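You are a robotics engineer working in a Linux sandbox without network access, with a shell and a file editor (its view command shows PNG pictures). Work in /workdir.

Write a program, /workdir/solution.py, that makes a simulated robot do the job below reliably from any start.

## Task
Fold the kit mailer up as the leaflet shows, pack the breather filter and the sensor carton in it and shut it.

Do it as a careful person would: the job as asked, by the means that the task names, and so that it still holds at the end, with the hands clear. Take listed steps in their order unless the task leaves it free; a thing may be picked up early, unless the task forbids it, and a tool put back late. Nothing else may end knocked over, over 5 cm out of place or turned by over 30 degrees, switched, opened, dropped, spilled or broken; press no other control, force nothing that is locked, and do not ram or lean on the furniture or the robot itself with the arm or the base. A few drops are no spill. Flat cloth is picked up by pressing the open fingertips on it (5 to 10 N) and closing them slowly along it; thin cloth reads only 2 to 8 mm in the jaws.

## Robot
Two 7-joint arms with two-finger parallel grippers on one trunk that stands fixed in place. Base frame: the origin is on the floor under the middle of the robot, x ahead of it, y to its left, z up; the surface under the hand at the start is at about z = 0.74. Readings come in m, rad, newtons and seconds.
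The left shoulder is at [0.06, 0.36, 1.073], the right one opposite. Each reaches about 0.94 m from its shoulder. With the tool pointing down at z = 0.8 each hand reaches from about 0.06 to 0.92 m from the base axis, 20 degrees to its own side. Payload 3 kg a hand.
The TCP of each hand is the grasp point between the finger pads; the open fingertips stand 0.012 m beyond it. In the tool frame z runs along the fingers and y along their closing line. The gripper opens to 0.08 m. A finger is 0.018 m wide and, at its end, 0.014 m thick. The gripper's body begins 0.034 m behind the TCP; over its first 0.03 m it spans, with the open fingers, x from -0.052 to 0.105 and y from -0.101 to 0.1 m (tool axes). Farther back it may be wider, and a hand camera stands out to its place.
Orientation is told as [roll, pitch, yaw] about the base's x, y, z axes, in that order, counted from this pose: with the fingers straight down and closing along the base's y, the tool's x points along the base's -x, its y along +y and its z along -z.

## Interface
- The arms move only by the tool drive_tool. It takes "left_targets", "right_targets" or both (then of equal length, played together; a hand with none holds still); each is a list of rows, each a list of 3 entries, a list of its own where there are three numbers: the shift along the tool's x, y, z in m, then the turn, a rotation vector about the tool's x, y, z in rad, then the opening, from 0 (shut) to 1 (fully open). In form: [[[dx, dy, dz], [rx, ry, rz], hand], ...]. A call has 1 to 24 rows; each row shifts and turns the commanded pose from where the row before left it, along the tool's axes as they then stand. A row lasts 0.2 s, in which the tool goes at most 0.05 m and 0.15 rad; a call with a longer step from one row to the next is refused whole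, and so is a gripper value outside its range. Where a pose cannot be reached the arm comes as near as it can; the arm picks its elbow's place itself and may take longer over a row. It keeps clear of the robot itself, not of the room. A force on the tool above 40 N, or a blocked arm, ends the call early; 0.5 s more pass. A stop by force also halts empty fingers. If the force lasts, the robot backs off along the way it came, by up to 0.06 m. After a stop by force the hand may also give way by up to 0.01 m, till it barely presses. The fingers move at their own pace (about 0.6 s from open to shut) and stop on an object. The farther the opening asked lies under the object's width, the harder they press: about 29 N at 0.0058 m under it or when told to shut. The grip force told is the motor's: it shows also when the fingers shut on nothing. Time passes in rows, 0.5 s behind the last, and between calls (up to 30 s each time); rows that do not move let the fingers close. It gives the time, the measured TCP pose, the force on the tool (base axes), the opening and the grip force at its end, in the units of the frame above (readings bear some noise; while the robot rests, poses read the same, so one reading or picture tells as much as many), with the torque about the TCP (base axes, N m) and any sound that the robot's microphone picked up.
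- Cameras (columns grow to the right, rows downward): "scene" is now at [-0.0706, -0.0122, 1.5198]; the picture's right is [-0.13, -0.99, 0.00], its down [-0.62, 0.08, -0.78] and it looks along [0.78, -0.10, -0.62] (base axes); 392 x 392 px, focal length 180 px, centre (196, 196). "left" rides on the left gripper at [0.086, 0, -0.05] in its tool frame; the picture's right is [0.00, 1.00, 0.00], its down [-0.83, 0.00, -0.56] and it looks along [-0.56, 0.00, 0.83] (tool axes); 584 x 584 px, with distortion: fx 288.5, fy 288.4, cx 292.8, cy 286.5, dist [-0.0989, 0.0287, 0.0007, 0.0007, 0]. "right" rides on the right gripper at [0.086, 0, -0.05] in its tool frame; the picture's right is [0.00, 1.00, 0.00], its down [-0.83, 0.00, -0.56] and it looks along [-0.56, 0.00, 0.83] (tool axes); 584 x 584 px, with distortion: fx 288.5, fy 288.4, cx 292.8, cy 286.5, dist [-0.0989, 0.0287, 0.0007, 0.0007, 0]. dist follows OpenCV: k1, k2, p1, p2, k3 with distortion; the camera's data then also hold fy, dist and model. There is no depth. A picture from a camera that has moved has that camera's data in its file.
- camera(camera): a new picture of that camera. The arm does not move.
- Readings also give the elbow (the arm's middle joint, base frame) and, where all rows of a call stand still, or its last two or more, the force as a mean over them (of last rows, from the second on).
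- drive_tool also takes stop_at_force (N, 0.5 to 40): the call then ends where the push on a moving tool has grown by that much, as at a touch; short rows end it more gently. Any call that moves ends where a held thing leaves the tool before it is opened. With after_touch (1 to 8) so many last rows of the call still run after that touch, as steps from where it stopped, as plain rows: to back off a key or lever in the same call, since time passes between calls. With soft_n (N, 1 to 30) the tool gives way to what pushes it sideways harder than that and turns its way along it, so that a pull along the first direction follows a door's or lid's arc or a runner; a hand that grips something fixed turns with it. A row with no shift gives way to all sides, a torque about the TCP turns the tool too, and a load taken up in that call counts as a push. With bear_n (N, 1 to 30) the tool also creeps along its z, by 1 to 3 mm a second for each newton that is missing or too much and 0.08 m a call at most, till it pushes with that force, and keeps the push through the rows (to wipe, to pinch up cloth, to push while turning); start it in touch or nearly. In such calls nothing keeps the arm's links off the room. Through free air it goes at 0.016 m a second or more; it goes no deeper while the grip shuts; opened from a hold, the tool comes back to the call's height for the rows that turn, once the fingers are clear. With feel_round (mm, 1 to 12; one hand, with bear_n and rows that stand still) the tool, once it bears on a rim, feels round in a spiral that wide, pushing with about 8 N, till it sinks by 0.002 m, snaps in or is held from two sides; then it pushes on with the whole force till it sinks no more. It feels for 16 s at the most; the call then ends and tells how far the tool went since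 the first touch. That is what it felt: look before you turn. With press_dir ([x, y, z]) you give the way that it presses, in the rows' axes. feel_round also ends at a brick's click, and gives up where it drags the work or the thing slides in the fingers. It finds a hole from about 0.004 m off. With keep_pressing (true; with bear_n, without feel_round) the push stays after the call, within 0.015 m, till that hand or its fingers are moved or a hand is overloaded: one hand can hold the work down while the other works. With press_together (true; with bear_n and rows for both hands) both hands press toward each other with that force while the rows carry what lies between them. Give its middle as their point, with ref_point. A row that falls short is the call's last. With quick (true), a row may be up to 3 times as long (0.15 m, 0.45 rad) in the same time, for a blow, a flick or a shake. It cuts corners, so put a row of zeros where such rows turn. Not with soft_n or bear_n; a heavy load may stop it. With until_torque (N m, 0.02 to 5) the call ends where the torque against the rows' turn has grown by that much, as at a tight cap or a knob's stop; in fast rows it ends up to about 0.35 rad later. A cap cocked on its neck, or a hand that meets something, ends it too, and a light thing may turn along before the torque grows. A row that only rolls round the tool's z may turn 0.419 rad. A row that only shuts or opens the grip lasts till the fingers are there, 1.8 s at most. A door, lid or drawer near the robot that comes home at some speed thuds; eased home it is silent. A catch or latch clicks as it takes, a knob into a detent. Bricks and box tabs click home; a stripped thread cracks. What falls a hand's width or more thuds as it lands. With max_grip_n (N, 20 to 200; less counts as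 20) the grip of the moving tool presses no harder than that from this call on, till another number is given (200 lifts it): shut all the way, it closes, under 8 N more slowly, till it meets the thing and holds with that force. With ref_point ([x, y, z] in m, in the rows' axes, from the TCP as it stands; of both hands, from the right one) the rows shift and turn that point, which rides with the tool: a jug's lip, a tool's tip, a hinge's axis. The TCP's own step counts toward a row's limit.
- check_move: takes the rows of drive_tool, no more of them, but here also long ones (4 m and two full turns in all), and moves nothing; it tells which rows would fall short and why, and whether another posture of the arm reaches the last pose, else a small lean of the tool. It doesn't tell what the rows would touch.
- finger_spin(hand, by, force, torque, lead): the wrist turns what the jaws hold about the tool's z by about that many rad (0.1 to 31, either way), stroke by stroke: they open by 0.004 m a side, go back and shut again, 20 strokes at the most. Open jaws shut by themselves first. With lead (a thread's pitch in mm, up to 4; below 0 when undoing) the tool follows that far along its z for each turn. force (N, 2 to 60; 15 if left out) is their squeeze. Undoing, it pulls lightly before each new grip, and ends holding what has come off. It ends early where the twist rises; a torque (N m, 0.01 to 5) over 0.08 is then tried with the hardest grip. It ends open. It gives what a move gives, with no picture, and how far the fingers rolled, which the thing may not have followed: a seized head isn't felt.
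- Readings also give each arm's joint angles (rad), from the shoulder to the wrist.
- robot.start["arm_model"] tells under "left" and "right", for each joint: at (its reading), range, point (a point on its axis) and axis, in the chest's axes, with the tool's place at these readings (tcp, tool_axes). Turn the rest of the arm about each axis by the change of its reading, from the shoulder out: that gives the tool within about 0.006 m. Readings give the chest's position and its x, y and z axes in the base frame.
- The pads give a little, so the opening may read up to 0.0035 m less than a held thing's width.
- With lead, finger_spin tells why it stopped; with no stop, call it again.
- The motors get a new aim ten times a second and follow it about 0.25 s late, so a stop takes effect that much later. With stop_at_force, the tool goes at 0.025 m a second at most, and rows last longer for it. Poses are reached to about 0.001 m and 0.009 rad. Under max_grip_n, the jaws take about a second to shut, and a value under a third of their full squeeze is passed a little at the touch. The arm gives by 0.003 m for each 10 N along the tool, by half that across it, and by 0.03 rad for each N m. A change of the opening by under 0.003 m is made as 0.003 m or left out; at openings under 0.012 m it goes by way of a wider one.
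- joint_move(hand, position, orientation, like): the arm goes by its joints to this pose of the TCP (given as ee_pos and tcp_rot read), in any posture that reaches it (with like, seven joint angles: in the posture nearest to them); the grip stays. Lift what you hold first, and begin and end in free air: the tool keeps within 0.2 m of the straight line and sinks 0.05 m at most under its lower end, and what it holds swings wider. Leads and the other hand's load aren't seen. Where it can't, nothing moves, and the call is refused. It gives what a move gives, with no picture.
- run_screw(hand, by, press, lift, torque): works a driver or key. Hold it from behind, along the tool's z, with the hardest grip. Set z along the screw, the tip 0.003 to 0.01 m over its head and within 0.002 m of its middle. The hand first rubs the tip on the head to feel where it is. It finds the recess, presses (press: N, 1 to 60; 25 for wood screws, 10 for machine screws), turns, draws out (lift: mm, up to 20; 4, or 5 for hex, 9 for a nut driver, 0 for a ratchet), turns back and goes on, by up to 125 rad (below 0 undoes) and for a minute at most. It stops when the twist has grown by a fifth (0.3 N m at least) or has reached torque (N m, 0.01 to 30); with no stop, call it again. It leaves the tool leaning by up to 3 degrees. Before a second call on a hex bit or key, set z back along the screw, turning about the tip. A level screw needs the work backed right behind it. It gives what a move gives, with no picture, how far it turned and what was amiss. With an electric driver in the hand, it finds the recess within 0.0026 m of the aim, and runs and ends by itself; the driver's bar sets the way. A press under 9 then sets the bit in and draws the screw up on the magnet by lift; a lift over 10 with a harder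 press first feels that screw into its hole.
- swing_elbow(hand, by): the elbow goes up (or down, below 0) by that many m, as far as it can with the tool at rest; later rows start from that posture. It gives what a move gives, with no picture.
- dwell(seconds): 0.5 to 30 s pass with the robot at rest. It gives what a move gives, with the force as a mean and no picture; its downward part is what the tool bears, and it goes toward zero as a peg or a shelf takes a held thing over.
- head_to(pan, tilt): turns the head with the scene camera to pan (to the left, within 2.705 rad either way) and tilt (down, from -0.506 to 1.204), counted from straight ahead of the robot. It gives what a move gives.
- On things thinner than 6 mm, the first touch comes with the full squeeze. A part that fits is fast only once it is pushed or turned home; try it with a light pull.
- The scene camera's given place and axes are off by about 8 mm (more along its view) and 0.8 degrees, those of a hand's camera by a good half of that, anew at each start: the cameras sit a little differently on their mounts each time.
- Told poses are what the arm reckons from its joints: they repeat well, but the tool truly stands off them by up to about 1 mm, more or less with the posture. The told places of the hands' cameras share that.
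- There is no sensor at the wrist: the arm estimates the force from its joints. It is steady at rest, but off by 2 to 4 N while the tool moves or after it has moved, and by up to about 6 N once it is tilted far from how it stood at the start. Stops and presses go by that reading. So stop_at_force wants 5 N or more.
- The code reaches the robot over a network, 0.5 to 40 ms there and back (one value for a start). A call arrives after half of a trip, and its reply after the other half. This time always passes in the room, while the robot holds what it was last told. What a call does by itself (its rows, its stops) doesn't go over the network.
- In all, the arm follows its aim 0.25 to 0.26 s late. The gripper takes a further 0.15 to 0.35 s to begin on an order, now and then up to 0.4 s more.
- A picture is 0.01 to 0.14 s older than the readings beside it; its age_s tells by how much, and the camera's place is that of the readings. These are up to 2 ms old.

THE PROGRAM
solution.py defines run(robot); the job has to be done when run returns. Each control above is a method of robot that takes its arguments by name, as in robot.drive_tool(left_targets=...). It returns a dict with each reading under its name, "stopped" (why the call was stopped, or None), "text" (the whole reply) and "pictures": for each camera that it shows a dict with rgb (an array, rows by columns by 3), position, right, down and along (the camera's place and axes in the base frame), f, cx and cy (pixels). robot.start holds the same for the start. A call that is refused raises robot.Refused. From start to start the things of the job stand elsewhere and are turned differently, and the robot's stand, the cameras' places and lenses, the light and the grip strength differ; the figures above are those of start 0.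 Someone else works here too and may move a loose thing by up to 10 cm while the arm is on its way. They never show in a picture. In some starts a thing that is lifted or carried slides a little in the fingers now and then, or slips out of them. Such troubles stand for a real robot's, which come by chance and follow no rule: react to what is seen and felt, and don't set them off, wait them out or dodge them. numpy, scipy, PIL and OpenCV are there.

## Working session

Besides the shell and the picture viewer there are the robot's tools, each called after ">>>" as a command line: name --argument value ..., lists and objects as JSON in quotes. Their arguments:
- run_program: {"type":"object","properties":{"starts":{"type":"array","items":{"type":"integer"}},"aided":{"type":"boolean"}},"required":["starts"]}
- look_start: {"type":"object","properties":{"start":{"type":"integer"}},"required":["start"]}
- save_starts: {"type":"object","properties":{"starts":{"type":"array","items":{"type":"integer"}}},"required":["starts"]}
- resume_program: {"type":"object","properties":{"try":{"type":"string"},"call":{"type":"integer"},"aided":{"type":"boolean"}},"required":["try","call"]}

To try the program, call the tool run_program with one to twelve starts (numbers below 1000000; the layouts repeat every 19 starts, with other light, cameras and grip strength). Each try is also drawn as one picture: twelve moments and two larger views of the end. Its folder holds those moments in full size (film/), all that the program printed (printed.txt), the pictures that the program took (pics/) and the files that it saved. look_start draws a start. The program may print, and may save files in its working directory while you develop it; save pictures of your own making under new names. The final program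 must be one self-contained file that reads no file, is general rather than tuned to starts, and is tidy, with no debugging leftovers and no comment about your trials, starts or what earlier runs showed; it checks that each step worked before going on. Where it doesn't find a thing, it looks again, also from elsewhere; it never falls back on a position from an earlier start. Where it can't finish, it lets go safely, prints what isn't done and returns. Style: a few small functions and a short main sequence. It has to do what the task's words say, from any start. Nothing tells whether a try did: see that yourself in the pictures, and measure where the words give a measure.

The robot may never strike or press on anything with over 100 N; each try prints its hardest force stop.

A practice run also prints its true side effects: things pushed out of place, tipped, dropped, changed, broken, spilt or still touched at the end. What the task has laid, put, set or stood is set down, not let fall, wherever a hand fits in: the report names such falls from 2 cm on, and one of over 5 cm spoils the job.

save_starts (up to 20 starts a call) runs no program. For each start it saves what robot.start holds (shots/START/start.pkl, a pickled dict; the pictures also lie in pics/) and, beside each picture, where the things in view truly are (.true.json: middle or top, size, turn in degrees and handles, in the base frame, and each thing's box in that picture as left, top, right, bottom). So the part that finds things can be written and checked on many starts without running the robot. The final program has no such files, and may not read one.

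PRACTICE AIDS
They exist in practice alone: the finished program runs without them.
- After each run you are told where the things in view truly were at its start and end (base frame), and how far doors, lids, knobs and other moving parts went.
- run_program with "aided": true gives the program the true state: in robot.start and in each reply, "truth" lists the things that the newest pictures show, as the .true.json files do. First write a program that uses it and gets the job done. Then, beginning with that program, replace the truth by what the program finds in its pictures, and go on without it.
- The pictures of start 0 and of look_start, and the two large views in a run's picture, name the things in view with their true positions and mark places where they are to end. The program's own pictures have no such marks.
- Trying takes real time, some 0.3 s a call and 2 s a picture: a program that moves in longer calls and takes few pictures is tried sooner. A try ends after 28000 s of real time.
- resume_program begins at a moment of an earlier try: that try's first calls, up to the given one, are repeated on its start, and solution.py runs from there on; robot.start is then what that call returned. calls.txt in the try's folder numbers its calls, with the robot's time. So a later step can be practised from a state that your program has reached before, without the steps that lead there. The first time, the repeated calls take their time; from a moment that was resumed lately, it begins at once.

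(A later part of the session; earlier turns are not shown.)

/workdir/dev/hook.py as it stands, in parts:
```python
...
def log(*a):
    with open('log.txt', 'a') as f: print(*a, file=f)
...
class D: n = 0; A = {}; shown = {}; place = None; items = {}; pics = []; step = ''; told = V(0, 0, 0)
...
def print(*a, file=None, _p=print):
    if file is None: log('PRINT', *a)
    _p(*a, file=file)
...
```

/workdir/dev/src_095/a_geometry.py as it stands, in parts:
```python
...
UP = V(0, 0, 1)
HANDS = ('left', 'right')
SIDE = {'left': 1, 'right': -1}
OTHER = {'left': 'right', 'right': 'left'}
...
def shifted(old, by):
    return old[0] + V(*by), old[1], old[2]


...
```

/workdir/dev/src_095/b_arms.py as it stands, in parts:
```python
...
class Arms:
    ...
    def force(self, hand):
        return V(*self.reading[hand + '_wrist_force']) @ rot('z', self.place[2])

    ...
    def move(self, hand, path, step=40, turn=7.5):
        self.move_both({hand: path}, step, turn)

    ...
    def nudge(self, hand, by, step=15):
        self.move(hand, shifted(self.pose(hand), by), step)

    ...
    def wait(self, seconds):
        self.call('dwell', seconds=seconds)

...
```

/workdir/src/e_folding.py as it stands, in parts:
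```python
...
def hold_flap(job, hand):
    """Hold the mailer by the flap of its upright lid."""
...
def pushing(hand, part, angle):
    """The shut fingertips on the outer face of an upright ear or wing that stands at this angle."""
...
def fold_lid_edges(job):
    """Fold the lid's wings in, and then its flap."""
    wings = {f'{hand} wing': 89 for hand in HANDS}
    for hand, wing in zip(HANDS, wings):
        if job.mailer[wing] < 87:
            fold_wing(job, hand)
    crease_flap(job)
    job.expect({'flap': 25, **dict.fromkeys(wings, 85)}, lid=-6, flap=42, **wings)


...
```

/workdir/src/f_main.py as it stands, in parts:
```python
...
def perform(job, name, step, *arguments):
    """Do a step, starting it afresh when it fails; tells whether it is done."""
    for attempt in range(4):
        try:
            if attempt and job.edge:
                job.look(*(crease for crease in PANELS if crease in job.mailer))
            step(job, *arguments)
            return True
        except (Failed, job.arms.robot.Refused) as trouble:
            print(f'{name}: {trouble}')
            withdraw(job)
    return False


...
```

```bash
cd /workdir && cat > dev/x.py <<'E'
def fold_wing(job, hand):
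    arms, s, wing = job.arms, SIDE[hand], f'{hand} wing'
    hold_flap(job, OTHER[hand])
    arms.nudge(OTHER[hand], -5 * UP, 1.5)
    start = pushing(hand, 'wing', -25)
    arms.move(hand, [shifted(start, (-40, 130 * s, 30)), shifted(start, (0, 60 * s, 20)), start])
    arms.move(hand, [pushing(hand, 'wing', a) for a in np.arange(-17, 159, 7)], 9)
    log('max', D.A[wing])
    for a in (163, 168, 171):
        arms.move(hand, pushing(hand, 'wing', a), 3)
        log(a, D.A[wing], arms.force(hand), arms.force(OTHER[hand]), D.place)
    arms.wait(10)
    log('max', D.A[wing])
    arms.move(hand, [pushing(hand, 'wing', a) for a in np.linspace(165, 70, 9)], 12)
    arms.nudge(hand, (-20, 120 * s, 40), 40)
    arms.nudge(OTHER[hand], 5 * UP, 1.5)
    log('rest', D.A[wing])
    job.mailer[wing] = 89
E
./mk2 from=105_start18:13 v=lid extra=dev/x.py last=14
```

```text
resume at call 312
```

>>> resume_program --try "105_start18" --call 312 --aided true

```text
start 18: the program ran to its end; ended at 745 s after 44 calls; force stops 0; side effects: none; picture: runs/111_start18/film.png
truly, at the start (base frame, m): kit mailer middle [0.498, 0.097, 0.741], turned -54.0 degrees; breather filter middle [0.825, 0.341, 0.76], turned 87.0 degrees; kit mailer inside top [0.501, 0.099, 0.743], turned -54.0 degrees; sensor carton middle [0.704, -0.174, 0.754], turned 171.0 degrees; kit mailer right inner wall middle [0.621, -0.072, 0.741], turned to 0.0 degrees (shut 90.0, open 0.0); kit mailer right wall top middle [0.601, -0.044, 0.741], turned to 0.0 degrees (shut 90.0, open 0.0); kit mailer right outer wall middle [0.58, -0.016, 0.741], turned to 0.0 degrees (shut 90.0, open 0.0); kit mailer right front ear middle [0.499, -0.069, 0.741], turned to -0.0 degrees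 (shut 90.0, open 0.0); kit mailer right back ear middle [0.655, 0.045, 0.741], turned to 0.0 degrees (shut 90.0, open 0.0); kit mailer right lid wing middle [0.727, 0.115, 0.741], turned to 0.0 degrees (shut 90.0, open 0.0); kit mailer front wall middle [0.419, 0.039, 0.741], turned to 0.0 degrees (shut 90.0, open 0.0); kit mailer back wall middle [0.577, 0.155, 0.741], turned to -0.0 degrees (shut 90.0, open 0.0); clipboard middle [0.94, -0.36, 0.749], turned -85.0 degrees
truly, at the end (base frame, m): kit mailer middle [0.533, 0.017, 0.741], turned -90.0 degrees; breather filter middle [0.534, 0.061, 0.763], turned 87.0 degrees; kit mailer inside top [0.537, 0.017, 0.743], turned -90.0 degrees; sensor carton middle [0.53, -0.024, 0.757], turned -180.0 degrees; kit mailer tuck flap middle [0.584, 0.017, 0.956], turned to 38.2 degrees (shut 90.0, open 0.0); kit mailer left lid wing middle [0.576, 0.114, 0.871], turned to 90.0 degrees (shut 90.0, open 0.0); kit mailer right lid wing middle [0.577, -0.081, 0.871], turned to 89.1 degrees (shut 90.0, open 0.0); kit mailer lid middle [0.6, 0.017, 0.869], turned to -1.2 degrees (shut 90.0, open 0.0); kit mailer right wall top middle [0.533, -0.089, 0.805], turned to 89.1 degrees (shut 90.0, open 0.0); kit mailer left wall top middle [0.532, 0.122, 0.805], turned to 90.0 degrees (shut 90.0, open 0.0); kit mailer right outer wall middle [0.533, -0.092, 0.773], turned to 89.6 degrees (shut 90.0, open 0.0); kit mailer left outer wall middle [0.532, 0.125, 0.773], turned to 89.6 degrees (shut 90.0, open 0.0); kit mailer right inner wall middle [0.533, -0.085, 0.774], turned to 90.2 degrees (shut 90.0, open 0.0); kit mailer left inner wall middle [0.532, 0.118, 0.773], turned to 89.4 degrees (shut 90.0, open 0.0); kit mailer left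 front ear middle [0.496, 0.121, 0.772], turned to 89.6 degrees (shut 90.0, open 0.0); kit mailer back wall middle [0.599, 0.017, 0.773], turned to 90.4 degrees (shut 90.0, open 0.0)
truly, parts that move: kit mailer right inner wall turns from 90 (shut) to 0 (open) degrees: 0 at the start, 0 to 90.2 on the way, 90.2 at the end; kit mailer right wall top turns from 90 (shut) to 0 (open) degrees: 0 at the start, 0 to 89.2 on the way, 89.1 at the end; kit mailer right outer wall turns from 90 (shut) to 0 (open) degrees: 0 at the start, 0 to 89.6 on the way, 89.6 at the end; kit mailer right front ear turns from 90 (shut) to 0 (open) degrees: -0 at the start, -0 to -0 on the way, -0 at the end; kit mailer right back ear turns from 90 (shut) to 0 (open) degrees: 0 at the start, 0 to 89.6 on the way, 89.6 at the end; kit mailer right lid wing turns from 90 (shut) to 0 (open) degrees: 0 at the start, -0.9 to 150.2 on the way, 89.1 at the end; kit mailer front wall turns from 90 (shut) to 0 (open) degrees: 0 at the start, 0 to 89.9 on the way, 89.9 at the end; kit mailer back wall turns from 90 (shut) to 0 (open) degrees: -0 at the start, -0 to 90.4 on the way, 90.4 at the end
```

```bash
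cd /workdir && ./lg 1 200
```

```text
runs/111_start18
== 13 fold the wings and the flap call 312 t=646
  313 take_hold:770 @[523.4  15.5  -0.3] r[ 71. -59. 217.] F[-0.  1.  0.]
  320 fold_wing:1264 lw=147 @[531.   19.5  -4.8] l[ 47.  74. 151.] F[-6.  7. -0.] r[ 71. -60. 216.] F[ 5. -2. 24.] w3/32
max 146.6
163 148.6 [-6.3  7.3  0.9] [ 5.7 -2.7 24.5] [532.6  20.3  -5.5]
  322 fold_wing:1267 lw=150 @[536.   21.7  -7.4] l[ 53.  70. 152.] F[-7.  7. -0.] r[ 72. -61. 217.] F[ 7. -4. 24.] w4/32
168 150.3 [-7.   7.5 -0.1] [ 6.7 -3.7 24.4] [536.   21.7  -7.4]
171 150.9 [-7.   6.7  0.1] [ 6.2 -3.8 24.2] [537.   22.   -7.9]
max 150.9
  325 fold_wing:1271 lw=90 lid=2 flap=-2 l[ 37. 126. 152.] F[1. 1. 1.] r[ 69. -60. 216.] F[-2. -5. 25.] w4/32
  327 fold_wing:1273 @[529.4  16.9  -1.4] r[ 68. -59. 216.] F[-1. -1. 13.] w3/32
rest 90.1
  339 fold_wing:1264 rw=145 @[536.4  11.    4.4] l[ 71.  60. 217.] F[ 6.  2. 25.] w3/32 r[ 46. -73. 152.] F[-7. -4.  0.]
max 145.1
  340 fold_wing:1267 @[539.   10.4   5.7] l[ 72.  60. 217.] F[ 6.  3. 24.] w4/32 r[ 50. -71. 152.] F[-7. -5.  0.]
163 147.4 [-7.5 -5.1  0.5] [ 6.3  2.5 24.5] [539.   10.4   5.7]
  341 fold_wing:1267 rw=149 @[541.1   9.1   7.2] l[ 72.  60. 217.] F[ 7.  3. 24.] w4/32 r[ 53. -68. 152.] F[-9. -6. -0.]
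168 149.3 [-8.6 -6.4 -0.4] [ 6.7  2.7 23.9] [541.1   9.1   7.2]
171 150.2 [-8.4 -6.  -0.3] [ 6.7  2.9 24.2] [543.1   8.8   7.8]
max 150.2
  344 fold_wing:1271 rw=89 flap=-5 l[ 69.  60. 217.] F[ 0.  4. 25.] w4/32 r[  37. -126.  152.] F[-0.  0. -0.]
  346 fold_wing:1273 @[536.2  13.2   2.6] l[ 69.  60. 217.] F[ 2.  1. 14.] w3/32
rest 89.1
  347 crease_flap:1016 lid=-12 @[533.4  15.    0.8] l[108.  60. 213.] F[ 3. -0. 17.] w3/32
  348 crease_flap:1017 flap=79 l[ 81.  60. 200.] F[ 3.  5. 21.] w3/32
  349 crease_flap:1018 lid=-1 flap=39 l[ 63.  60. 212.] F[-0.  4.  2.] w3/32
  356 LOOK [531.7  16.5   0.3] err [-0.9 -0.1  0. ] lid=-0(-1) flap=39(38) lw=92(90) rw=89(89) n=571 5s
== 14 shut the lid call 356 t=744
```

```bash
cd /workdir && python3 - <<'E'
s=open('src/e_folding.py').read()
s=s.replace("""for a in np.arange(-17, 159, 7)], 9)
    arms.wait(15)
    arms.move(hand, [pushing(hand, 'wing', a) for a in np.linspace(158, 70, 9)], 12)""","""for a in (*range(-17, 159, 7), 162, 166, 170)], 9)
    arms.wait(15)
    arms.move(hand, [pushing(hand, 'wing', a) for a in np.linspace(165, 70, 9)], 12)""")
s=s.replace("    job.mailer[wing] = 89\n","    job.mailer[wing] = 90\n")
s=s.replace("wings = {f'{hand} wing': 89 for hand in HANDS}","wings = {f'{hand} wing': 90 for hand in HANDS}")
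s=s.replace("if job.mailer[wing] < 87:","if job.mailer[wing] < 88:")
s=s.replace("dict.fromkeys(wings, 85)","dict.fromkeys(wings, 86.5)")
open('src/e_folding.py','w').write(s)
s=open('src/f_main.py').read()
print(s.count("crease in job.mailer"))
E
./mk2 retry
```

```text
1
```

>>> run_program --starts '[6,7,17,1,3,4]' --aided true

```text
start 6: the program ran to its end; ended at 891 s after 405 calls; force stops 0; side effects: none; picture: runs/112_start6/film.png
truly, at the start (base frame, m): kit mailer middle [0.438, 0.148, 0.741], turned -116.0 degrees; breather filter middle [0.688, 0.268, 0.76], turned 164.0 degrees; kit mailer inside top [0.441, 0.146, 0.743], turned -116.0 degrees; sensor carton middle [0.671, -0.141, 0.754], turned 105.0 degrees; kit mailer right back ear middle [0.464, -0.016, 0.741], turned to 0.0 degrees (shut 90.0, open 0.0); kit mailer right lid wing middle [0.56, -0.047, 0.741], turned to 0.0 degrees (shut 90.0, open 0.0); kit mailer right wall top middle [0.36, -0.009, 0.741], turned to 0.0 degrees (shut 90.0, open 0.0); kit mailer right outer wall middle [0.375, 0.022, 0.741], turned to 0.0 degrees (shut 90.0, open 0.0); kit mailer right inner wall middle [0.345, -0.04, 0.741], turned to 0.0 degrees (shut 90.0, open 0.0); kit mailer back wall middle [0.526, 0.104, 0.741], turned to -0.0 degrees (shut 90.0, open 0.0); kit mailer lid middle [0.612, 0.061, 0.741], turned to -0.0 degrees (shut 90.0, open 0.0); kit mailer tuck flap middle [0.695, 0.02, 0.741], turned to -0.0 degrees (shut 90.0, open 0.0); kit mailer right front ear middle [0.291, 0.07, 0.741], turned to -0.0 degrees (shut 90.0, open 0.0); kit mailer front wall middle [0.35, 0.191, 0.741], turned to 0.0 degrees (shut 90.0, open 0.0); kit mailer left lid wing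 middle [0.667, 0.169, 0.741], turned to 0.0 degrees (shut 90.0, open 0.0); kit mailer left back ear middle [0.584, 0.226, 0.741], turned to 0.0 degrees (shut 90.0, open 0.0)
truly, at the end (base frame, m): kit mailer middle [0.538, 0.018, 0.741], turned -88.0 degrees; kit mailer left wall top middle [0.535, 0.123, 0.805], turned to 89.6 degrees (shut 90.0, open 0.0); kit mailer left outer wall middle [0.535, 0.126, 0.773], turned to 89.6 degrees (shut 90.0, open 0.0); kit mailer left lid wing middle [0.534, 0.115, 0.78], turned to 89.9 degrees (shut 90.0, open 0.0); kit mailer left inner wall middle [0.535, 0.119, 0.774], turned to 89.8 degrees (shut 90.0, open 0.0); kit mailer right wall top middle [0.541, -0.087, 0.805], turned to 89.6 degrees (shut 90.0, open 0.0); kit mailer right outer wall middle [0.542, -0.091, 0.773], turned to 89.6 degrees (shut 90.0, open 0.0); kit mailer right lid wing middle [0.54, -0.08, 0.78], turned to 89.0 degrees (shut 90.0, open 0.0); clipboard middle [0.84, -0.41, 0.749], turned -85.0 degrees; kit mailer lid middle [0.539, 0.018, 0.804], turned to 89.5 degrees (shut 90.0, open 0.0); kit mailer tuck flap middle [0.474, 0.016, 0.775], turned to 90.2 degrees (shut 90.0, open 0.0); kit mailer front wall middle [0.471, 0.016, 0.773], turned to 89.2 degrees (shut 90.0, open 0.0)
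truly, parts that move: kit mailer right back ear turns from 90 (shut) to 0 (open) degrees: 0 at the start, -41.3 to 154.5 on the way, 89.6 at the end; kit mailer right lid wing turns from 90 (shut) to 0 (open) degrees: 0 at the start, -1.2 to 148.6 on the way, 89 at the end; kit mailer right wall top turns from 90 (shut) to 0 (open) degrees: 0 at the start, -0.3 to 97.7 on the way, 89.6 at the end; kit mailer right outer wall turns from 90 (shut) to 0 (open) degrees: 0 at the start, -6.8 to 90.5 on the way, 89.6 at the end; kit mailer right inner wall turns from 90 (shut) to 0 (open) degrees: 0 at the start, 0 to 103.5 on the way, 89.7 at the end; kit mailer back wall turns from 90 (shut) to 0 (open) degrees: -0 at the start, -0 to 151.7 on the way, 91.2 at the end; kit mailer lid turns from 90 (shut) to 0 (open) degrees: -0 at the start, -11.8 to 89.5 on the way, 89.5 at the end; kit mailer tuck flap turns from 90 (shut) to 0 (open) degrees: -0 at the start, -14.5 to 123.7 on the way, 90.2 at the end
fold the right ears: a hand did not get to its place
fold the right ears: the right front ear crease stands at 35 degrees

start 7: the program ran to its end; ended at 925 s after 442 calls; force stops 9, the hardest at 57 N; side effects: none; picture: runs/112_start7/film.png
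truly, at the start (base frame, m): kit mailer middle [0.393, 0.014, 0.741], turned -118.0 degrees; breather filter middle [0.605, 0.224, 0.76], turned -116.0 degrees; kit mailer inside top [0.396, 0.012, 0.743], turned -118.0 degrees; sensor carton middle [0.591, -0.316, 0.754], turned -40.0 degrees; kit mailer tuck flap middle [0.645, -0.123, 0.741], turned to -0.0 degrees (shut 90.0, open 0.0); kit mailer right lid wing middle [0.508, -0.185, 0.741], turned to 0.0 degrees (shut 90.0, open 0.0); kit mailer left inner wall middle [0.492, 0.198, 0.741], turned to 0.0 degrees (shut 90.0, open 0.0); kit mailer left wall top middle [0.476, 0.168, 0.741], turned to 0.0 degrees (shut 90.0, open 0.0); kit mailer lid middle [0.564, -0.079, 0.741], turned to -0.0 degrees (shut 90.0, open 0.0); kit mailer left outer wall middle [0.459, 0.137, 0.741], turned to 0.0 degrees (shut 90.0, open 0.0); kit mailer left back ear middle [0.542, 0.087, 0.741], turned to 0.0 degrees (shut 90.0, open 0.0); kit mailer left front ear middle [0.372, 0.179, 0.741], turned to -0.0 degrees (shut 90.0, open 0.0); kit mailer right back ear middle [0.413, -0.151, 0.741], turned to 0.0 degrees (shut 90.0, open 0.0); kit mailer back wall middle [0.479, -0.033, 0.741], turned to -0.0 degrees (shut 90.0, open 0.0); kit mailer left lid wing middle [0.622, 0.027, 0.741], turned to 0.0 degrees (shut 90.0, open 0.0); leaflet middle [0.844, 0.006, 0.873], turned -89.0 degrees
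truly, at the end (base frame, m): kit mailer middle [0.524, 0.034, 0.741], turned -89.0 degrees; breather filter middle [0.589, 0.431, 0.76], turned -116.0 degrees; kit mailer inside top [0.528, 0.035, 0.743], turned -89.0 degrees; sensor carton middle [0.59, -0.431, 0.754], turned 0.0 degrees; kit mailer left lid wing middle [0.596, 0.156, 0.871], turned to 0.2 degrees (shut 90.0, open 0.0); kit mailer left inner wall middle [0.521, 0.244, 0.742], turned to -0.0 degrees (shut 90.0, open 0.0); kit mailer left wall top middle [0.522, 0.209, 0.742], turned to 0.1 degrees (shut 90.0, open 0.0); kit mailer left outer wall middle [0.522, 0.174, 0.742], turned to 0.1 degrees (shut 90.0, open 0.0); kit mailer left back ear middle [0.561, 0.143, 0.773], turned to 84.8 degrees (shut 90.0, open 0.0); kit mailer left front ear middle [0.485, 0.138, 0.773], turned to 91.2 degrees (shut 90.0, open 0.0); kit mailer right lid wing middle [0.6, -0.085, 0.871], turned to -1.3 degrees (shut 90.0, open 0.0); kit mailer right inner wall middle [0.526, -0.102, 0.815], turned to 10.5 degrees (shut 90.0, open 0.0); kit mailer right wall top middle [0.527, -0.12, 0.786], turned to 72.3 degrees (shut 90.0, open 0.0); kit mailer tuck flap middle [0.601, 0.036, 0.962], turned to 1.2 degrees (shut 90.0, open 0.0); kit mailer right outer wall middle [0.526, -0.098, 0.762], turned to 40.4 degrees (shut 90.0, open 0.0); kit mailer lid middle [0.597, 0.036, 0.869], turned to 0.2 degrees (shut 90.0, open 0.0)
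truly, parts that move: kit mailer tuck flap turns from 90 (shut) to 0 (open) degrees: -0 at the start, -14.1 to 31.8 on the way, 1.2 at the end; kit mailer right lid wing turns from 90 (shut) to 0 (open) degrees: 0 at the start, -1.4 to 1 on the way, -1.3 at the end; kit mailer left inner wall turns from 90 (shut) to 0 (open) degrees: 0 at the start, 0 to 0 on the way, -0 at the end; kit mailer left wall top turns from 90 (shut) to 0 (open) degrees: 0 at the start, 0 to 0.2 on the way, 0.1 at the end; kit mailer lid turns from 90 (shut) to 0 (open) degrees: -0 at the start, -1.6 to 37.5 on the way, 0.2 at the end; kit mailer left outer wall turns from 90 (shut) to 0 (open) degrees: 0 at the start, 0 to 0.8 on the way, 0.1 at the end; kit mailer left back ear turns from 90 (shut) to 0 (open) degrees: 0 at the start, -40.8 to 155.9 on the way, 84.8 at the end; kit mailer left front ear turns from 90 (shut) to 0 (open) degrees: -0 at the start, -35.5 to 167 on the way, 91.2 at the end
stand the carton aside: the carton did not get to its place
fold the right ears: a hand did not get to its place
fold the right ears: the right front ear crease stands at -297 degrees
fold the right ears: the right front ear crease stands at -295 degrees
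lock the right side wall: the right tabs do not click
lock the right side wall: a hand did not get to its place
lock the right side wall: a hand did not get to its place
lock the right side wall: a hand did not get to its place

start 17: the program ran to its end; ended at 683 s after 324 calls; force stops 0; side effects: none; picture: runs/112_start17/film.png
truly, at the start (base frame, m): kit mailer middle [0.47, -0.099, 0.741], turned 35.0 degrees; breather filter middle [0.738, 0.15, 0.76], turned -76.0 degrees; kit mailer inside top [0.467, -0.095, 0.743], turned 35.0 degrees; sensor carton middle [0.493, -0.381, 0.754], turned 135.0 degrees; kit mailer right inner wall middle [0.641, 0.021, 0.741], turned to 0.0 degrees (shut 90.0, open 0.0); kit mailer right back ear middle [0.525, 0.058, 0.741], turned to 0.0 degrees (shut 90.0, open 0.0); kit mailer right lid wing middle [0.457, 0.131, 0.741], turned to 0.0 degrees (shut 90.0, open 0.0); kit mailer right wall top middle [0.613, 0.001, 0.741], turned to 0.0 degrees (shut 90.0, open 0.0); kit mailer left front ear middle [0.414, -0.255, 0.741], turned to -0.0 degrees (shut 90.0, open 0.0); kit mailer right outer wall middle [0.584, -0.019, 0.741], turned to 0.0 degrees (shut 90.0, open 0.0); kit mailer front wall middle [0.525, -0.179, 0.741], turned to 0.0 degrees (shut 90.0, open 0.0); label roll middle [0.93, 0.31, 0.77], turned -90.0 degrees; kit mailer left outer wall middle [0.355, -0.179, 0.741], turned to 0.0 degrees (shut 90.0, open 0.0); kit mailer left wall top middle [0.326, -0.198, 0.741], turned to 0.0 degrees (shut 90.0, open 0.0); kit mailer right front ear middle [0.635, -0.101, 0.741], turned to -0.0 degrees (shut 90.0, open 0.0); kit mailer left inner wall middle [0.298, -0.218, 0.741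], turned to 0.0 degrees (shut 90.0, open 0.0)
truly, at the end (base frame, m): kit mailer middle [0.462, -0.356, 0.806], turned 15.0 degrees; breather filter middle [0.59, 0.43, 0.76], turned -76.0 degrees; kit mailer inside top [0.461, -0.353, 0.803], turned 15.0 degrees; sensor carton middle [0.592, -0.428, 0.754], turned 180.0 degrees; kit mailer front wall middle [0.458, -0.343, 0.882], turned to 83.4 degrees (shut 90.0, open 0.0); kit mailer right front ear middle [0.559, -0.306, 0.853], turned to 87.2 degrees (shut 90.0, open 0.0); kit mailer right outer wall middle [0.579, -0.299, 0.812], turned to 51.4 degrees (shut 90.0, open 0.0); kit mailer left front ear middle [0.354, -0.361, 0.853], turned to 89.2 degrees (shut 90.0, open 0.0); kit mailer right inner wall middle [0.559, -0.262, 0.822], turned to 69.8 degrees (shut 90.0, open 0.0); kit mailer right wall top middle [0.591, -0.268, 0.819], turned to 38.8 degrees (shut 90.0, open 0.0); kit mailer right back ear middle [0.553, -0.283, 0.771], turned to 85.3 degrees (shut 90.0, open 0.0); kit mailer left outer wall middle [0.327, -0.392, 0.806], turned to 1.0 degrees (shut 90.0, open 0.0); kit mailer back wall middle [0.449, -0.31, 0.742], turned to 76.3 degrees (shut 90.0, open 0.0); kit mailer left back ear middle [0.346, -0.339, 0.772], turned to 84.6 degrees (shut 90.0, open 0.0); kit mailer left wall top middle [0.293, -0.4, 0.807], turned to 0.9 degrees (shut 90.0, open 0.0); kit mailer left inner wall middle [0.259, -0.408, 0.807], turned to 1.1 degrees (shut 90.0, open 0.0)
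truly, parts that move: kit mailer right inner wall turns from 90 (shut) to 0 (open) degrees: 0 at the start, 0 to 120.4 on the way, 69.8 at the end; kit mailer right back ear turns from 90 (shut) to 0 (open) degrees: 0 at the start, -39.6 to 156 on the way, 85.3 at the end; kit mailer right lid wing turns from 90 (shut) to 0 (open) degrees: 0 at the start, -1.5 to 0.8 on the way, 0.2 at the end; kit mailer right wall top turns from 90 (shut) to 0 (open) degrees: 0 at the start, -0.3 to 83.1 on the way, 38.8 at the end; kit mailer left front ear turns from 90 (shut) to 0 (open) degrees: -0 at the start, -41.1 to 165 on the way, 89.2 at the end; kit mailer right outer wall turns from 90 (shut) to 0 (open) degrees: 0 at the start, -7.4 to 90.4 on the way, 51.4 at the end; kit mailer front wall turns from 90 (shut) to 0 (open) degrees: 0 at the start, 0 to 151.9 on the way, 83.4 at the end; kit mailer left outer wall turns from 90 (shut) to 0 (open) degrees: 0 at the start, 0 to 1 on the way, 1 at the end
fold the right ears: a hand did not get to its place
lock the right side wall: the right tabs do not click
lock the right side wall: the mailer cannot be made out
lock the right side wall: the mailer cannot be made out
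lock the right side wall: the mailer cannot be made out

start 1: the program ran to its end; ended at 863 s after 400 calls; force stops 0; side effects: none; picture: runs/112_start1/film.png
truly, at the start (base frame, m): kit mailer middle [0.424, 0.019, 0.741], turned -78.0 degrees; breather filter middle [0.539, 0.289, 0.76], turned 150.0 degrees; kit mailer inside top [0.428, 0.019, 0.743], turned -78.0 degrees; sensor carton middle [0.723, -0.167, 0.754], turned -176.0 degrees; kit mailer left back ear middle [0.492, 0.17, 0.741], turned to 0.0 degrees (shut 90.0, open 0.0); kit mailer left wall top middle [0.389, 0.19, 0.741], turned to 0.0 degrees (shut 90.0, open 0.0); kit mailer left outer wall middle [0.396, 0.156, 0.741], turned to 0.0 degrees (shut 90.0, open 0.0); kit mailer left inner wall middle [0.382, 0.224, 0.741], turned to 0.0 degrees (shut 90.0, open 0.0); kit mailer left lid wing middle [0.592, 0.176, 0.741], turned to 0.0 degrees (shut 90.0, open 0.0); kit mailer back wall middle [0.52, 0.038, 0.741], turned to -0.0 degrees (shut 90.0, open 0.0); kit mailer lid middle [0.614, 0.058, 0.741], turned to -0.0 degrees (shut 90.0, open 0.0); kit mailer left front ear middle [0.302, 0.131, 0.741], turned to -0.0 degrees (shut 90.0, open 0.0); kit mailer tuck flap middle [0.705, 0.076, 0.741], turned to -0.0 degrees (shut 90.0, open 0.0); kit mailer front wall middle [0.328, -0.001, 0.741], turned to 0.0 degrees (shut 90.0, open 0.0); kit mailer right inner wall middle [0.466, -0.186, 0.741], turned to 0.0 degrees (shut 90.0, open 0.0); kit mailer right wall top middle [0.459, -0.153, 0.741], turned to 0.0 degrees (shut 90.0, open 0.0)
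truly, at the end (base frame, m): kit mailer middle [0.522, 0.016, 0.741], turned -89.0 degrees; kit mailer left wall top middle [0.521, 0.122, 0.805], turned to 89.5 degrees (shut 90.0, open 0.0); kit mailer left outer wall middle [0.521, 0.125, 0.773], turned to 89.6 degrees (shut 90.0, open 0.0); kit mailer left inner wall middle [0.521, 0.118, 0.774], turned to 89.8 degrees (shut 90.0, open 0.0); kit mailer right wall top middle [0.523, -0.089, 0.805], turned to 89.6 degrees (shut 90.0, open 0.0); kit mailer right outer wall middle [0.523, -0.092, 0.773], turned to 89.6 degrees (shut 90.0, open 0.0); kit mailer right inner wall middle [0.523, -0.085, 0.774], turned to 89.8 degrees (shut 90.0, open 0.0); kit mailer right lid wing middle [0.523, -0.081, 0.779], turned to 89.2 degrees (shut 90.0, open 0.0); clipboard middle [0.84, -0.41, 0.749], turned -85.0 degrees; kit mailer lid middle [0.522, 0.016, 0.802], turned to 90.9 degrees (shut 90.0, open 0.0)
truly, parts that move: kit mailer left back ear turns from 90 (shut) to 0 (open) degrees: 0 at the start, -37.6 to 155.2 on the way, 89.6 at the end; kit mailer left wall top turns from 90 (shut) to 0 (open) degrees: 0 at the start, 0 to 99.4 on the way, 89.5 at the end; kit mailer left outer wall turns from 90 (shut) to 0 (open) degrees: 0 at the start, 0 to 90.4 on the way, 89.6 at the end; kit mailer left inner wall turns from 90 (shut) to 0 (open) degrees: 0 at the start, 0 to 107.2 on the way, 89.8 at the end; kit mailer left lid wing turns from 90 (shut) to 0 (open) degrees: 0 at the start, -0.1 to 150.4 on the way, 89.8 at the end; kit mailer back wall turns from 90 (shut) to 0 (open) degrees: -0 at the start, -0.2 to 150.8 on the way, 91.1 at the end; kit mailer lid turns from 90 (shut) to 0 (open) degrees: -0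 at the start, -13.7 to 90.9 on the way, 90.9 at the end; kit mailer left front ear turns from 90 (shut) to 0 (open) degrees: -0 at the start, -50.4 to 164 on the way, 89.6 at the end
fold the right ears: a hand did not get to its place
pack the filter: the fingers missed the filter

start 3: the program crashed; ended at 591 s after 279 calls; force stops 0; side effects: sk box right side is still touched; sk box right inner is still touched; sk box front is still touched; picture: runs/112_start3/film.png
truly, at the start (base frame, m): kit mailer middle [0.417, -0.046, 0.741], turned -97.0 degrees; breather filter middle [0.649, 0.157, 0.76], turned 23.0 degrees; kit mailer inside top [0.421, -0.046, 0.743], turned -97.0 degrees; sensor carton middle [0.486, -0.415, 0.754], turned 47.0 degrees; kit mailer right back ear middle [0.497, -0.191, 0.741], turned to 0.0 degrees (shut 90.0, open 0.0); kit mailer right inner wall middle [0.392, -0.254, 0.741], turned to 0.0 degrees (shut 90.0, open 0.0); kit mailer right wall top middle [0.396, -0.219, 0.741], turned to 0.0 degrees (shut 90.0, open 0.0); kit mailer right outer wall middle [0.4, -0.185, 0.741], turned to 0.0 degrees (shut 90.0, open 0.0); kit mailer right lid wing middle [0.597, -0.189, 0.741], turned to 0.0 degrees (shut 90.0, open 0.0); kit mailer left lid wing middle [0.626, 0.051, 0.741], turned to 0.0 degrees (shut 90.0, open 0.0); kit mailer left back ear middle [0.529, 0.077, 0.741], turned to 0.0 degrees (shut 90.0, open 0.0); kit mailer right front ear middle [0.305, -0.168, 0.741], turned to -0.0 degrees (shut 90.0, open 0.0); kit mailer back wall middle [0.514, -0.058, 0.741], turned to -0.0 degrees (shut 90.0, open 0.0); kit mailer lid middle [0.61, -0.069, 0.741], turned to -0.0 degrees (shut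 90.0, open 0.0); kit mailer left wall top middle [0.438, 0.128, 0.741], turned to 0.0 degrees (shut 90.0, open 0.0); kit mailer left inner wall middle [0.442, 0.162, 0.741], turned to 0.0 degrees (shut 90.0, open 0.0)
truly, at the end (base frame, m): kit mailer middle [0.503, -0.315, 0.915], turned -79.0 degrees; breather filter middle [0.59, 0.43, 0.76], turned 23.0 degrees; kit mailer inside top [0.506, -0.315, 0.913], turned -79.0 degrees; sensor carton middle [0.591, -0.43, 0.754], turned 0.0 degrees; kit mailer right front ear middle [0.519, -0.398, 0.996], turned to 89.5 degrees (shut 90.0, open 0.0); kit mailer right inner wall middle [0.546, -0.393, 0.965], turned to 104.0 degrees (shut 90.0, open 0.0); kit mailer right outer wall middle [0.546, -0.406, 0.966], turned to 89.3 degrees (shut 90.0, open 0.0); kit mailer right wall top middle [0.569, -0.393, 0.985], turned to 63.0 degrees (shut 90.0, open 0.0); kit mailer right back ear middle [0.574, -0.406, 0.936], turned to 89.5 degrees (shut 90.0, open 0.0); kit mailer front wall middle [0.478, -0.298, 0.985], turned to 82.8 degrees (shut 90.0, open 0.0); kit mailer right lid wing middle [0.674, -0.393, 0.966], turned to -1.3 degrees (shut 90.0, open 0.0); kit mailer back wall middle [0.572, -0.311, 0.882], turned to 82.9 degrees (shut 90.0, open 0.0); kit mailer lid middle [0.65, -0.281, 0.93], turned to -1.1 degrees (shut 90.0, open 0.0); kit mailer left front ear middle [0.48, -0.202, 0.934], turned to 91.6 degrees (shut 90.0, open 0.0); kit mailer left back ear middle [0.534, -0.206, 0.873], turned to 83.6 degrees (shut 90.0, open 0.0); kit mailer tuck flap middle [0.724, -0.251, 0.977], turned to 1.4 degrees (shut 90.0, open 0.0)
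truly, parts that move: kit mailer right back ear turns from 90 (shut) to 0 (open) degrees: 0 at the start, -45 to 155.8 on the way, 89.5 at the end; kit mailer right inner wall turns from 90 (shut) to 0 (open) degrees: 0 at the start, 0 to 120.5 on the way, 104 at the end; kit mailer right wall top turns from 90 (shut) to 0 (open) degrees: 0 at the start, -0.3 to 86.5 on the way, 63 at the end; kit mailer right outer wall turns from 90 (shut) to 0 (open) degrees: 0 at the start, -8.4 to 90.4 on the way, 89.3 at the end; kit mailer right lid wing turns from 90 (shut) to 0 (open) degrees: 0 at the start, -1.3 to 0.9 on the way, -1.3 at the end; kit mailer left lid wing turns from 90 (shut) to 0 (open) degrees: 0 at the start, 0 to 1.2 on the way, 1.1 at the end; kit mailer left back ear turns from 90 (shut) to 0 (open) degrees: 0 at the start, -45 to 154.7 on the way, 83.6 at the end; kit mailer right front ear turns from 90 (shut) to 0 (open) degrees: -0 at the start, -36.6 to 166.8 on the way, 89.5 at the end
fold the right ears: a hand did not get to its place
lock the right side wall: the right tabs do not click
Traceback (most recent call last):
  File "solution.py", line 1113, in perform
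    step(job, *arguments)
    ~~~~^^^^^^^^^^^^^^^^^
  File "solution.py", line 991, in lock_side
    seat_tabs(arms, hand, -35, clicks)
    ~~~~~~~~~^^^^^^^^^^^^^^^^^^^^^^^^^
  File "solution.py", line 979, in seat_tabs
    raise Failed(f'the {hand} tabs do not click')
<run_path>.Failed: the right tabs do not click

During handling of the above exception, another exception occurred:

Traceback (most recent call last):
  File "solution.py", line 1249, in run
    if not perform(job, *STEPS[number]): log('GAVE UP'); return
           ~~~~~~~^^^^^^^^^^^^^^^^^^^^^
  File "solution.py", line 1117, in perform
    withdraw(job)
    ~~~~~~~~^^^^^
  File "solution.py", line 1234, in withdraw
    _withdraw0(job)
    ~~~~~~~~~~^^^^^
  File "solution.py", line 1104, in withdraw
    arms.home(*HANDS)
    ~~~~~~~~~^^^^^^^^
  File "solution.py", line 253, in home
    self.call('joint_move', hand=hand, position=(points[hand] / 1e3).tolist(), like=ELBOW_OUT,
    ~~~~~~~~~^^^^^^^^^^^^^^^^^^^^^^^^^^^^^^^^^^^^^^^^^^^^^^^^^^^^^^^^^^^^^^^^^^^^^^^^^^^^^^^^^
  File "solution.py", line 1164, in _call
    r = _call0(self, control, **kw); D.n += 1; digest(r)
  File "solution.py", line 148, in call
    reply = getattr(self.robot, control)(**arguments)
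Refused: it found no way there; nothing moved

start 4: the program ran to its end; ended at 898 s after 393 calls; force stops 0; side effects: none; picture: runs/112_start4/film.png
truly, at the start (base frame, m): kit mailer middle [0.513, -0.064, 0.741], turned -58.0 degrees; breather filter middle [0.636, 0.248, 0.76], turned -158.0 degrees; kit mailer inside top [0.517, -0.062, 0.743], turned -58.0 degrees; sensor carton middle [0.784, -0.176, 0.754], turned 113.0 degrees; kit mailer left lid wing middle [0.615, 0.143, 0.741], turned to 0.0 degrees (shut 90.0, open 0.0); kit mailer right wall top middle [0.606, -0.212, 0.741], turned to 0.0 degrees (shut 90.0, open 0.0); kit mailer right outer wall middle [0.588, -0.182, 0.741], turned to 0.0 degrees (shut 90.0, open 0.0); kit mailer right inner wall middle [0.625, -0.241, 0.741], turned to 0.0 degrees (shut 90.0, open 0.0); kit mailer right front ear middle [0.503, -0.229, 0.741], turned to -0.0 degrees (shut 90.0, open 0.0); kit mailer right back ear middle [0.667, -0.127, 0.741], turned to 0.0 degrees (shut 90.0, open 0.0); kit mailer left back ear middle [0.524, 0.102, 0.741], turned to 0.0 degrees (shut 90.0, open 0.0); kit mailer front wall middle [0.431, -0.116, 0.741], turned to 0.0 degrees (shut 90.0, open 0.0); kit mailer tuck flap middle [0.757, 0.089, 0.741], turned to -0.0 degrees (shut 90.0, open 0.0); kit mailer lid middle [0.678, 0.04, 0.741], turned to -0.0 degrees (shut 90.0, open 0.0); kit mailer back wall middle [0.597, -0.012, 0.741], turned to -0.0 degrees (shut 90.0, open 0.0); kit mailer left inner wall middle [0.402, 0.113, 0.741], turned to 0.0 degrees (shut 90.0, open 0.0)
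truly, at the end (base frame, m): kit mailer middle [0.557, 0.018, 0.741], turned -87.0 degrees; kit mailer left wall top middle [0.551, 0.123, 0.805], turned to 89.9 degrees (shut 90.0, open 0.0); kit mailer left outer wall middle [0.551, 0.127, 0.773], turned to 89.6 degrees (shut 90.0, open 0.0); kit mailer left inner wall middle [0.552, 0.12, 0.773], turned to 89.4 degrees (shut 90.0, open 0.0); kit mailer right wall top middle [0.563, -0.087, 0.805], turned to 89.4 degrees (shut 90.0, open 0.0); kit mailer right outer wall middle [0.563, -0.09, 0.773], turned to 89.6 degrees (shut 90.0, open 0.0); kit mailer right inner wall middle [0.563, -0.083, 0.774], turned to 90.0 degrees (shut 90.0, open 0.0); kit mailer right lid wing middle [0.562, -0.079, 0.779], turned to 89.1 degrees (shut 90.0, open 0.0); kit mailer lid middle [0.557, 0.018, 0.802], turned to 90.9 degrees (shut 90.0, open 0.0); kit mailer front wall middle [0.49, 0.015, 0.773], turned to 89.3 degrees (shut 90.0, open 0.0); kit mailer tuck flap middle [0.493, 0.015, 0.772], turned to 88.7 degrees (shut 90.0, open 0.0)
truly, parts that move: kit mailer left lid wing turns from 90 (shut) to 0 (open) degrees: 0 at the start, 0 to 151.2 on the way, 90.4 at the end; kit mailer right wall top turns from 90 (shut) to 0 (open) degrees: 0 at the start, -0.3 to 95.8 on the way, 89.4 at the end; kit mailer right outer wall turns from 90 (shut) to 0 (open) degrees: 0 at the start, -5.9 to 90.5 on the way, 89.6 at the end; kit mailer right inner wall turns from 90 (shut) to 0 (open) degrees: 0 at the start, 0 to 103.8 on the way, 90 at the end; kit mailer right front ear turns from 90 (shut) to 0 (open) degrees: -0 at the start, -30.2 to 165.7 on the way, 89.6 at the end; kit mailer right back ear turns from 90 (shut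) to 0 (open) degrees: 0 at the start, -41.4 to 157.2 on the way, 89.6 at the end; kit mailer left back ear turns from 90 (shut) to 0 (open) degrees: 0 at the start, -41.4 to 155 on the way, 89.6 at the end; kit mailer front wall turns from 90 (shut) to 0 (open) degrees: 0 at the start, 0 to 149 on the way, 89.3 at the end
fold the wings and the flap: the left wing crease stands at 85 degrees
```

```bash
cd /workdir && ./sm 6
```

```text
# runs/112_start1
  175 ! fold_ears:884 right hand out of reach, approached as far as the arm can: row 4 (row 4: the arm would meet the other arm; short by 0.007 m and 0.0 rad)
  182 ! fold_ears:884 right hand out of reach, approached as far as the arm can: row 14 (row 14: the arm would meet the other arm; short by 0.003 m and 0.0 rad)
PRINT fold the right ears: a hand did not get to its place
PRINT pack the filter: the fingers missed the filter
DONE 863.4 {'lbe': 90, 'lt': 90, 'lo': 90, 'li': 90, 'lw': 90, 'back': 91, 'lid': 91, 'lfe': 90, 'flap': 89, 'front': 89, 'ri': 90, 'rt': 90, 'ro': 90, 'rbe': 90, 'rfe': 
== 14 shut the lid call 379 t=816
# runs/112_start17
  176 ! fold_ears:884 right hand out of reach, approached as far as the arm can: row 4 (row 4: the arm would meet the other arm; short by 0.006 m and 0.0 rad)
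  183 ! fold_ears:884 right hand out of reach, approached as far as the arm can: row 15 (row 15: the arm would meet the other arm; short by 0.006 m and 0.0 rad)
PRINT fold the right ears: a hand did not get to its place
PRINT lock the right side wall: the right tabs do not click
PRINT lock the right side wall: the mailer cannot be made out
PRINT lock the right side wall: the mailer cannot be made out
PRINT lock the right side wall: the mailer cannot be made out
== 8 lock the right side wall call 222 t=478
# runs/112_start3
  175 ! fold_ears:884 right hand out of reach, approached as far as the arm can: row 4 (row 4: the arm would meet the other arm; short by 0.007 m and 0.0 rad)
  182 ! fold_ears:884 right hand out of reach, approached as far as the arm can: row 14 (row 14: the arm would meet the other arm; short by 0.005 m and 0.0 rad)
PRINT fold the right ears: a hand did not get to its place
  184 ! withdraw:1103 stopped in row 2 (left hand): the arm was blocked (arm near the other arm)
PRINT lock the right side wall: the right tabs do not click
== 8 lock the right side wall call 221 t=461
Traceback (most recent call last):
  File "solution.py", line 1113, in perform
    step(job, *arguments)
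    ~~~~^^^^^^^^^^^^^^^^^
  File "solution.py", line 991, in lock_side
    seat_tabs(arms, hand, -35, clicks)
    ~~~~~~~~~^^^^^^^^^^^^^^^^^^^^^^^^^
  File "solution.py", line 979, in seat_tabs
    raise Failed(f'the {hand} tabs do not click')
<run_path>.Failed: the right tabs do not click

During handling of the above exception, another exception occurred:

Traceback (most recent call last):
  File "solution.py", line 1249, in run
    if not perform(job, *STEPS[number]): log('GAVE UP'); return
           ~~~~~~~^^^^^^^^^^^^^^^^^^^^^
  File "solution.py", line 1117, in perform
    withdraw(job)
    ~~~~~~~~^^^^^
  File "solution.py", line 1234, in withdraw
    _withdraw0(job)
# runs/112_start4
PRINT fold the wings and the flap: the left wing crease stands at 85 degrees
DONE 898.2 {'lw': 90, 'rt': 89, 'ro': 90, 'ri': 90, 'rfe': 90, 'rbe': 90, 'lbe': 90, 'front': 89, 'flap': 89, 'lid': 91, 'back': 91, 'li': 89, 'lt': 90, 'lo': 90, 'lfe': 
== 14 shut the lid call 372 t=849
# runs/112_start6
  83 ! let_go:791 left hand out of reach, approached as far as the arm can: row 4 (row 4: the arm would meet the robot's body; short by 0.012 m and 0.0 rad)
  175 ! fold_ears:884 right hand out of reach, approached as far as the arm can: row 4 (row 4: the arm would meet the other arm; short by 0.007 m and 0.0 rad)
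  182 ! fold_ears:884 right hand out of reach, approached as far as the arm can: row 15 (row 15: the arm would meet the other arm; short by 0.006 m and 0.0 rad)
PRINT fold the right ears: a hand did not get to its place
  184 ! withdraw:1103 stopped in row 1 (left hand): the arm was blocked (arm near the other arm)
  186 ! withdraw:1103 right hand out of reach, approached as far as the arm can: row 2 (row 2: the arm would meet the other arm; short by 0.022 m and 0.0 rad)
PRINT fold the right ears: the right front ear crease stands at 35 degrees
DONE 890.6 {'rbe': 90, 'rw': 89, 'rt': 90, 'ro': 90, 'ri': 90, 'back': 91, 'lid': 90, 'flap': 90, 'rfe': 90, 'front': 89, 'lw': 90, 'lbe': 90, 'li': 90, 'lt': 90, 'lo': 9
== 14 shut the lid call 384 t=839
# runs/112_start7
  18 ! set_down:591 stopped in row 8 (right hand): the held thing left the tool
PRINT stand the carton aside: the carton did not get to its place
  103 ! let_go:792 left hand out of reach, approached as far as the arm can: row 5 (row 5: joint 5, 6 at its end (1 is at the shoulder); short by 0.019 m and 0.0 rad)
  104 ! home:251 left hand out of reach, approached as far as the arm can: row 1 (row 1: joint 5, 6 at its end (1 is at the shoulder); short by 0.023 m and 0.017 rad)
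  194 ! fold_ears:884 right hand out of reach, approached as far as the arm can: row 4 (row 4: the arm would meet the other arm; short by 0.007 m and 0.0 rad)
  201 ! fold_ears:884 right hand out of reach, approached as far as the arm can: row 14 (row 14: the arm would meet the other arm; short by 0.005 m and 0.0 rad)
PRINT fold the right ears: a hand did not get to its place
  203 ! withdraw:1103 stopped in row 1 (left hand): the arm was blocked (arm near the other arm)
  205 ! withdraw:1103 right hand out of reach, approached as far as the arm can: row 2 (row 2: the arm would meet the other arm; short by 0.009 m and 0.0 rad)
PRINT fold the right ears: the right front ear crease stands at -297 degrees
PRINT fold the right ears: the right front ear crease stands at -295 degrees
PRINT lock the right side wall: the right tabs do not click
  370 ! roll_side:958 stopped in row 6 (right hand): the force on the tool passed its limit at 50 N 
  371 ! roll_side:958 stopped in row 5 (right hand): the force on the tool passed its limit at 49 N 
  372 ! roll_side:958 stopped in row 5 (right hand): the force on the tool passed its limit at 51 N 
PRINT lock the right side wall: a hand did not get to its place
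  402 ! roll_side:958 stopped in row 7 (right hand): the force on the tool passed its limit at 57 N 
  403 ! roll_side:958 stopped in row 4 (right hand): the force on the tool passed its limit at 53 N 
  404 ! roll_side:958 stopped in row 4 (right hand): the force on the tool passed its limit at 45 N 
PRINT lock the right side wall: a hand did not get to its place
  434 ! roll_side:958 stopped in row 8 (right hand): the force on the tool passed its limit at 46 N 
  435 ! roll_side:958 stopped in row 4 (right hand): the force on the tool passed its limit at 53 N 
  436 ! roll_side:958 stopped in row 4 (right hand): the force on the tool passed its limit at 49 N 
PRINT lock the right side wall: a hand did not get to its place
== 8 lock the right side wall call 294 t=617
```

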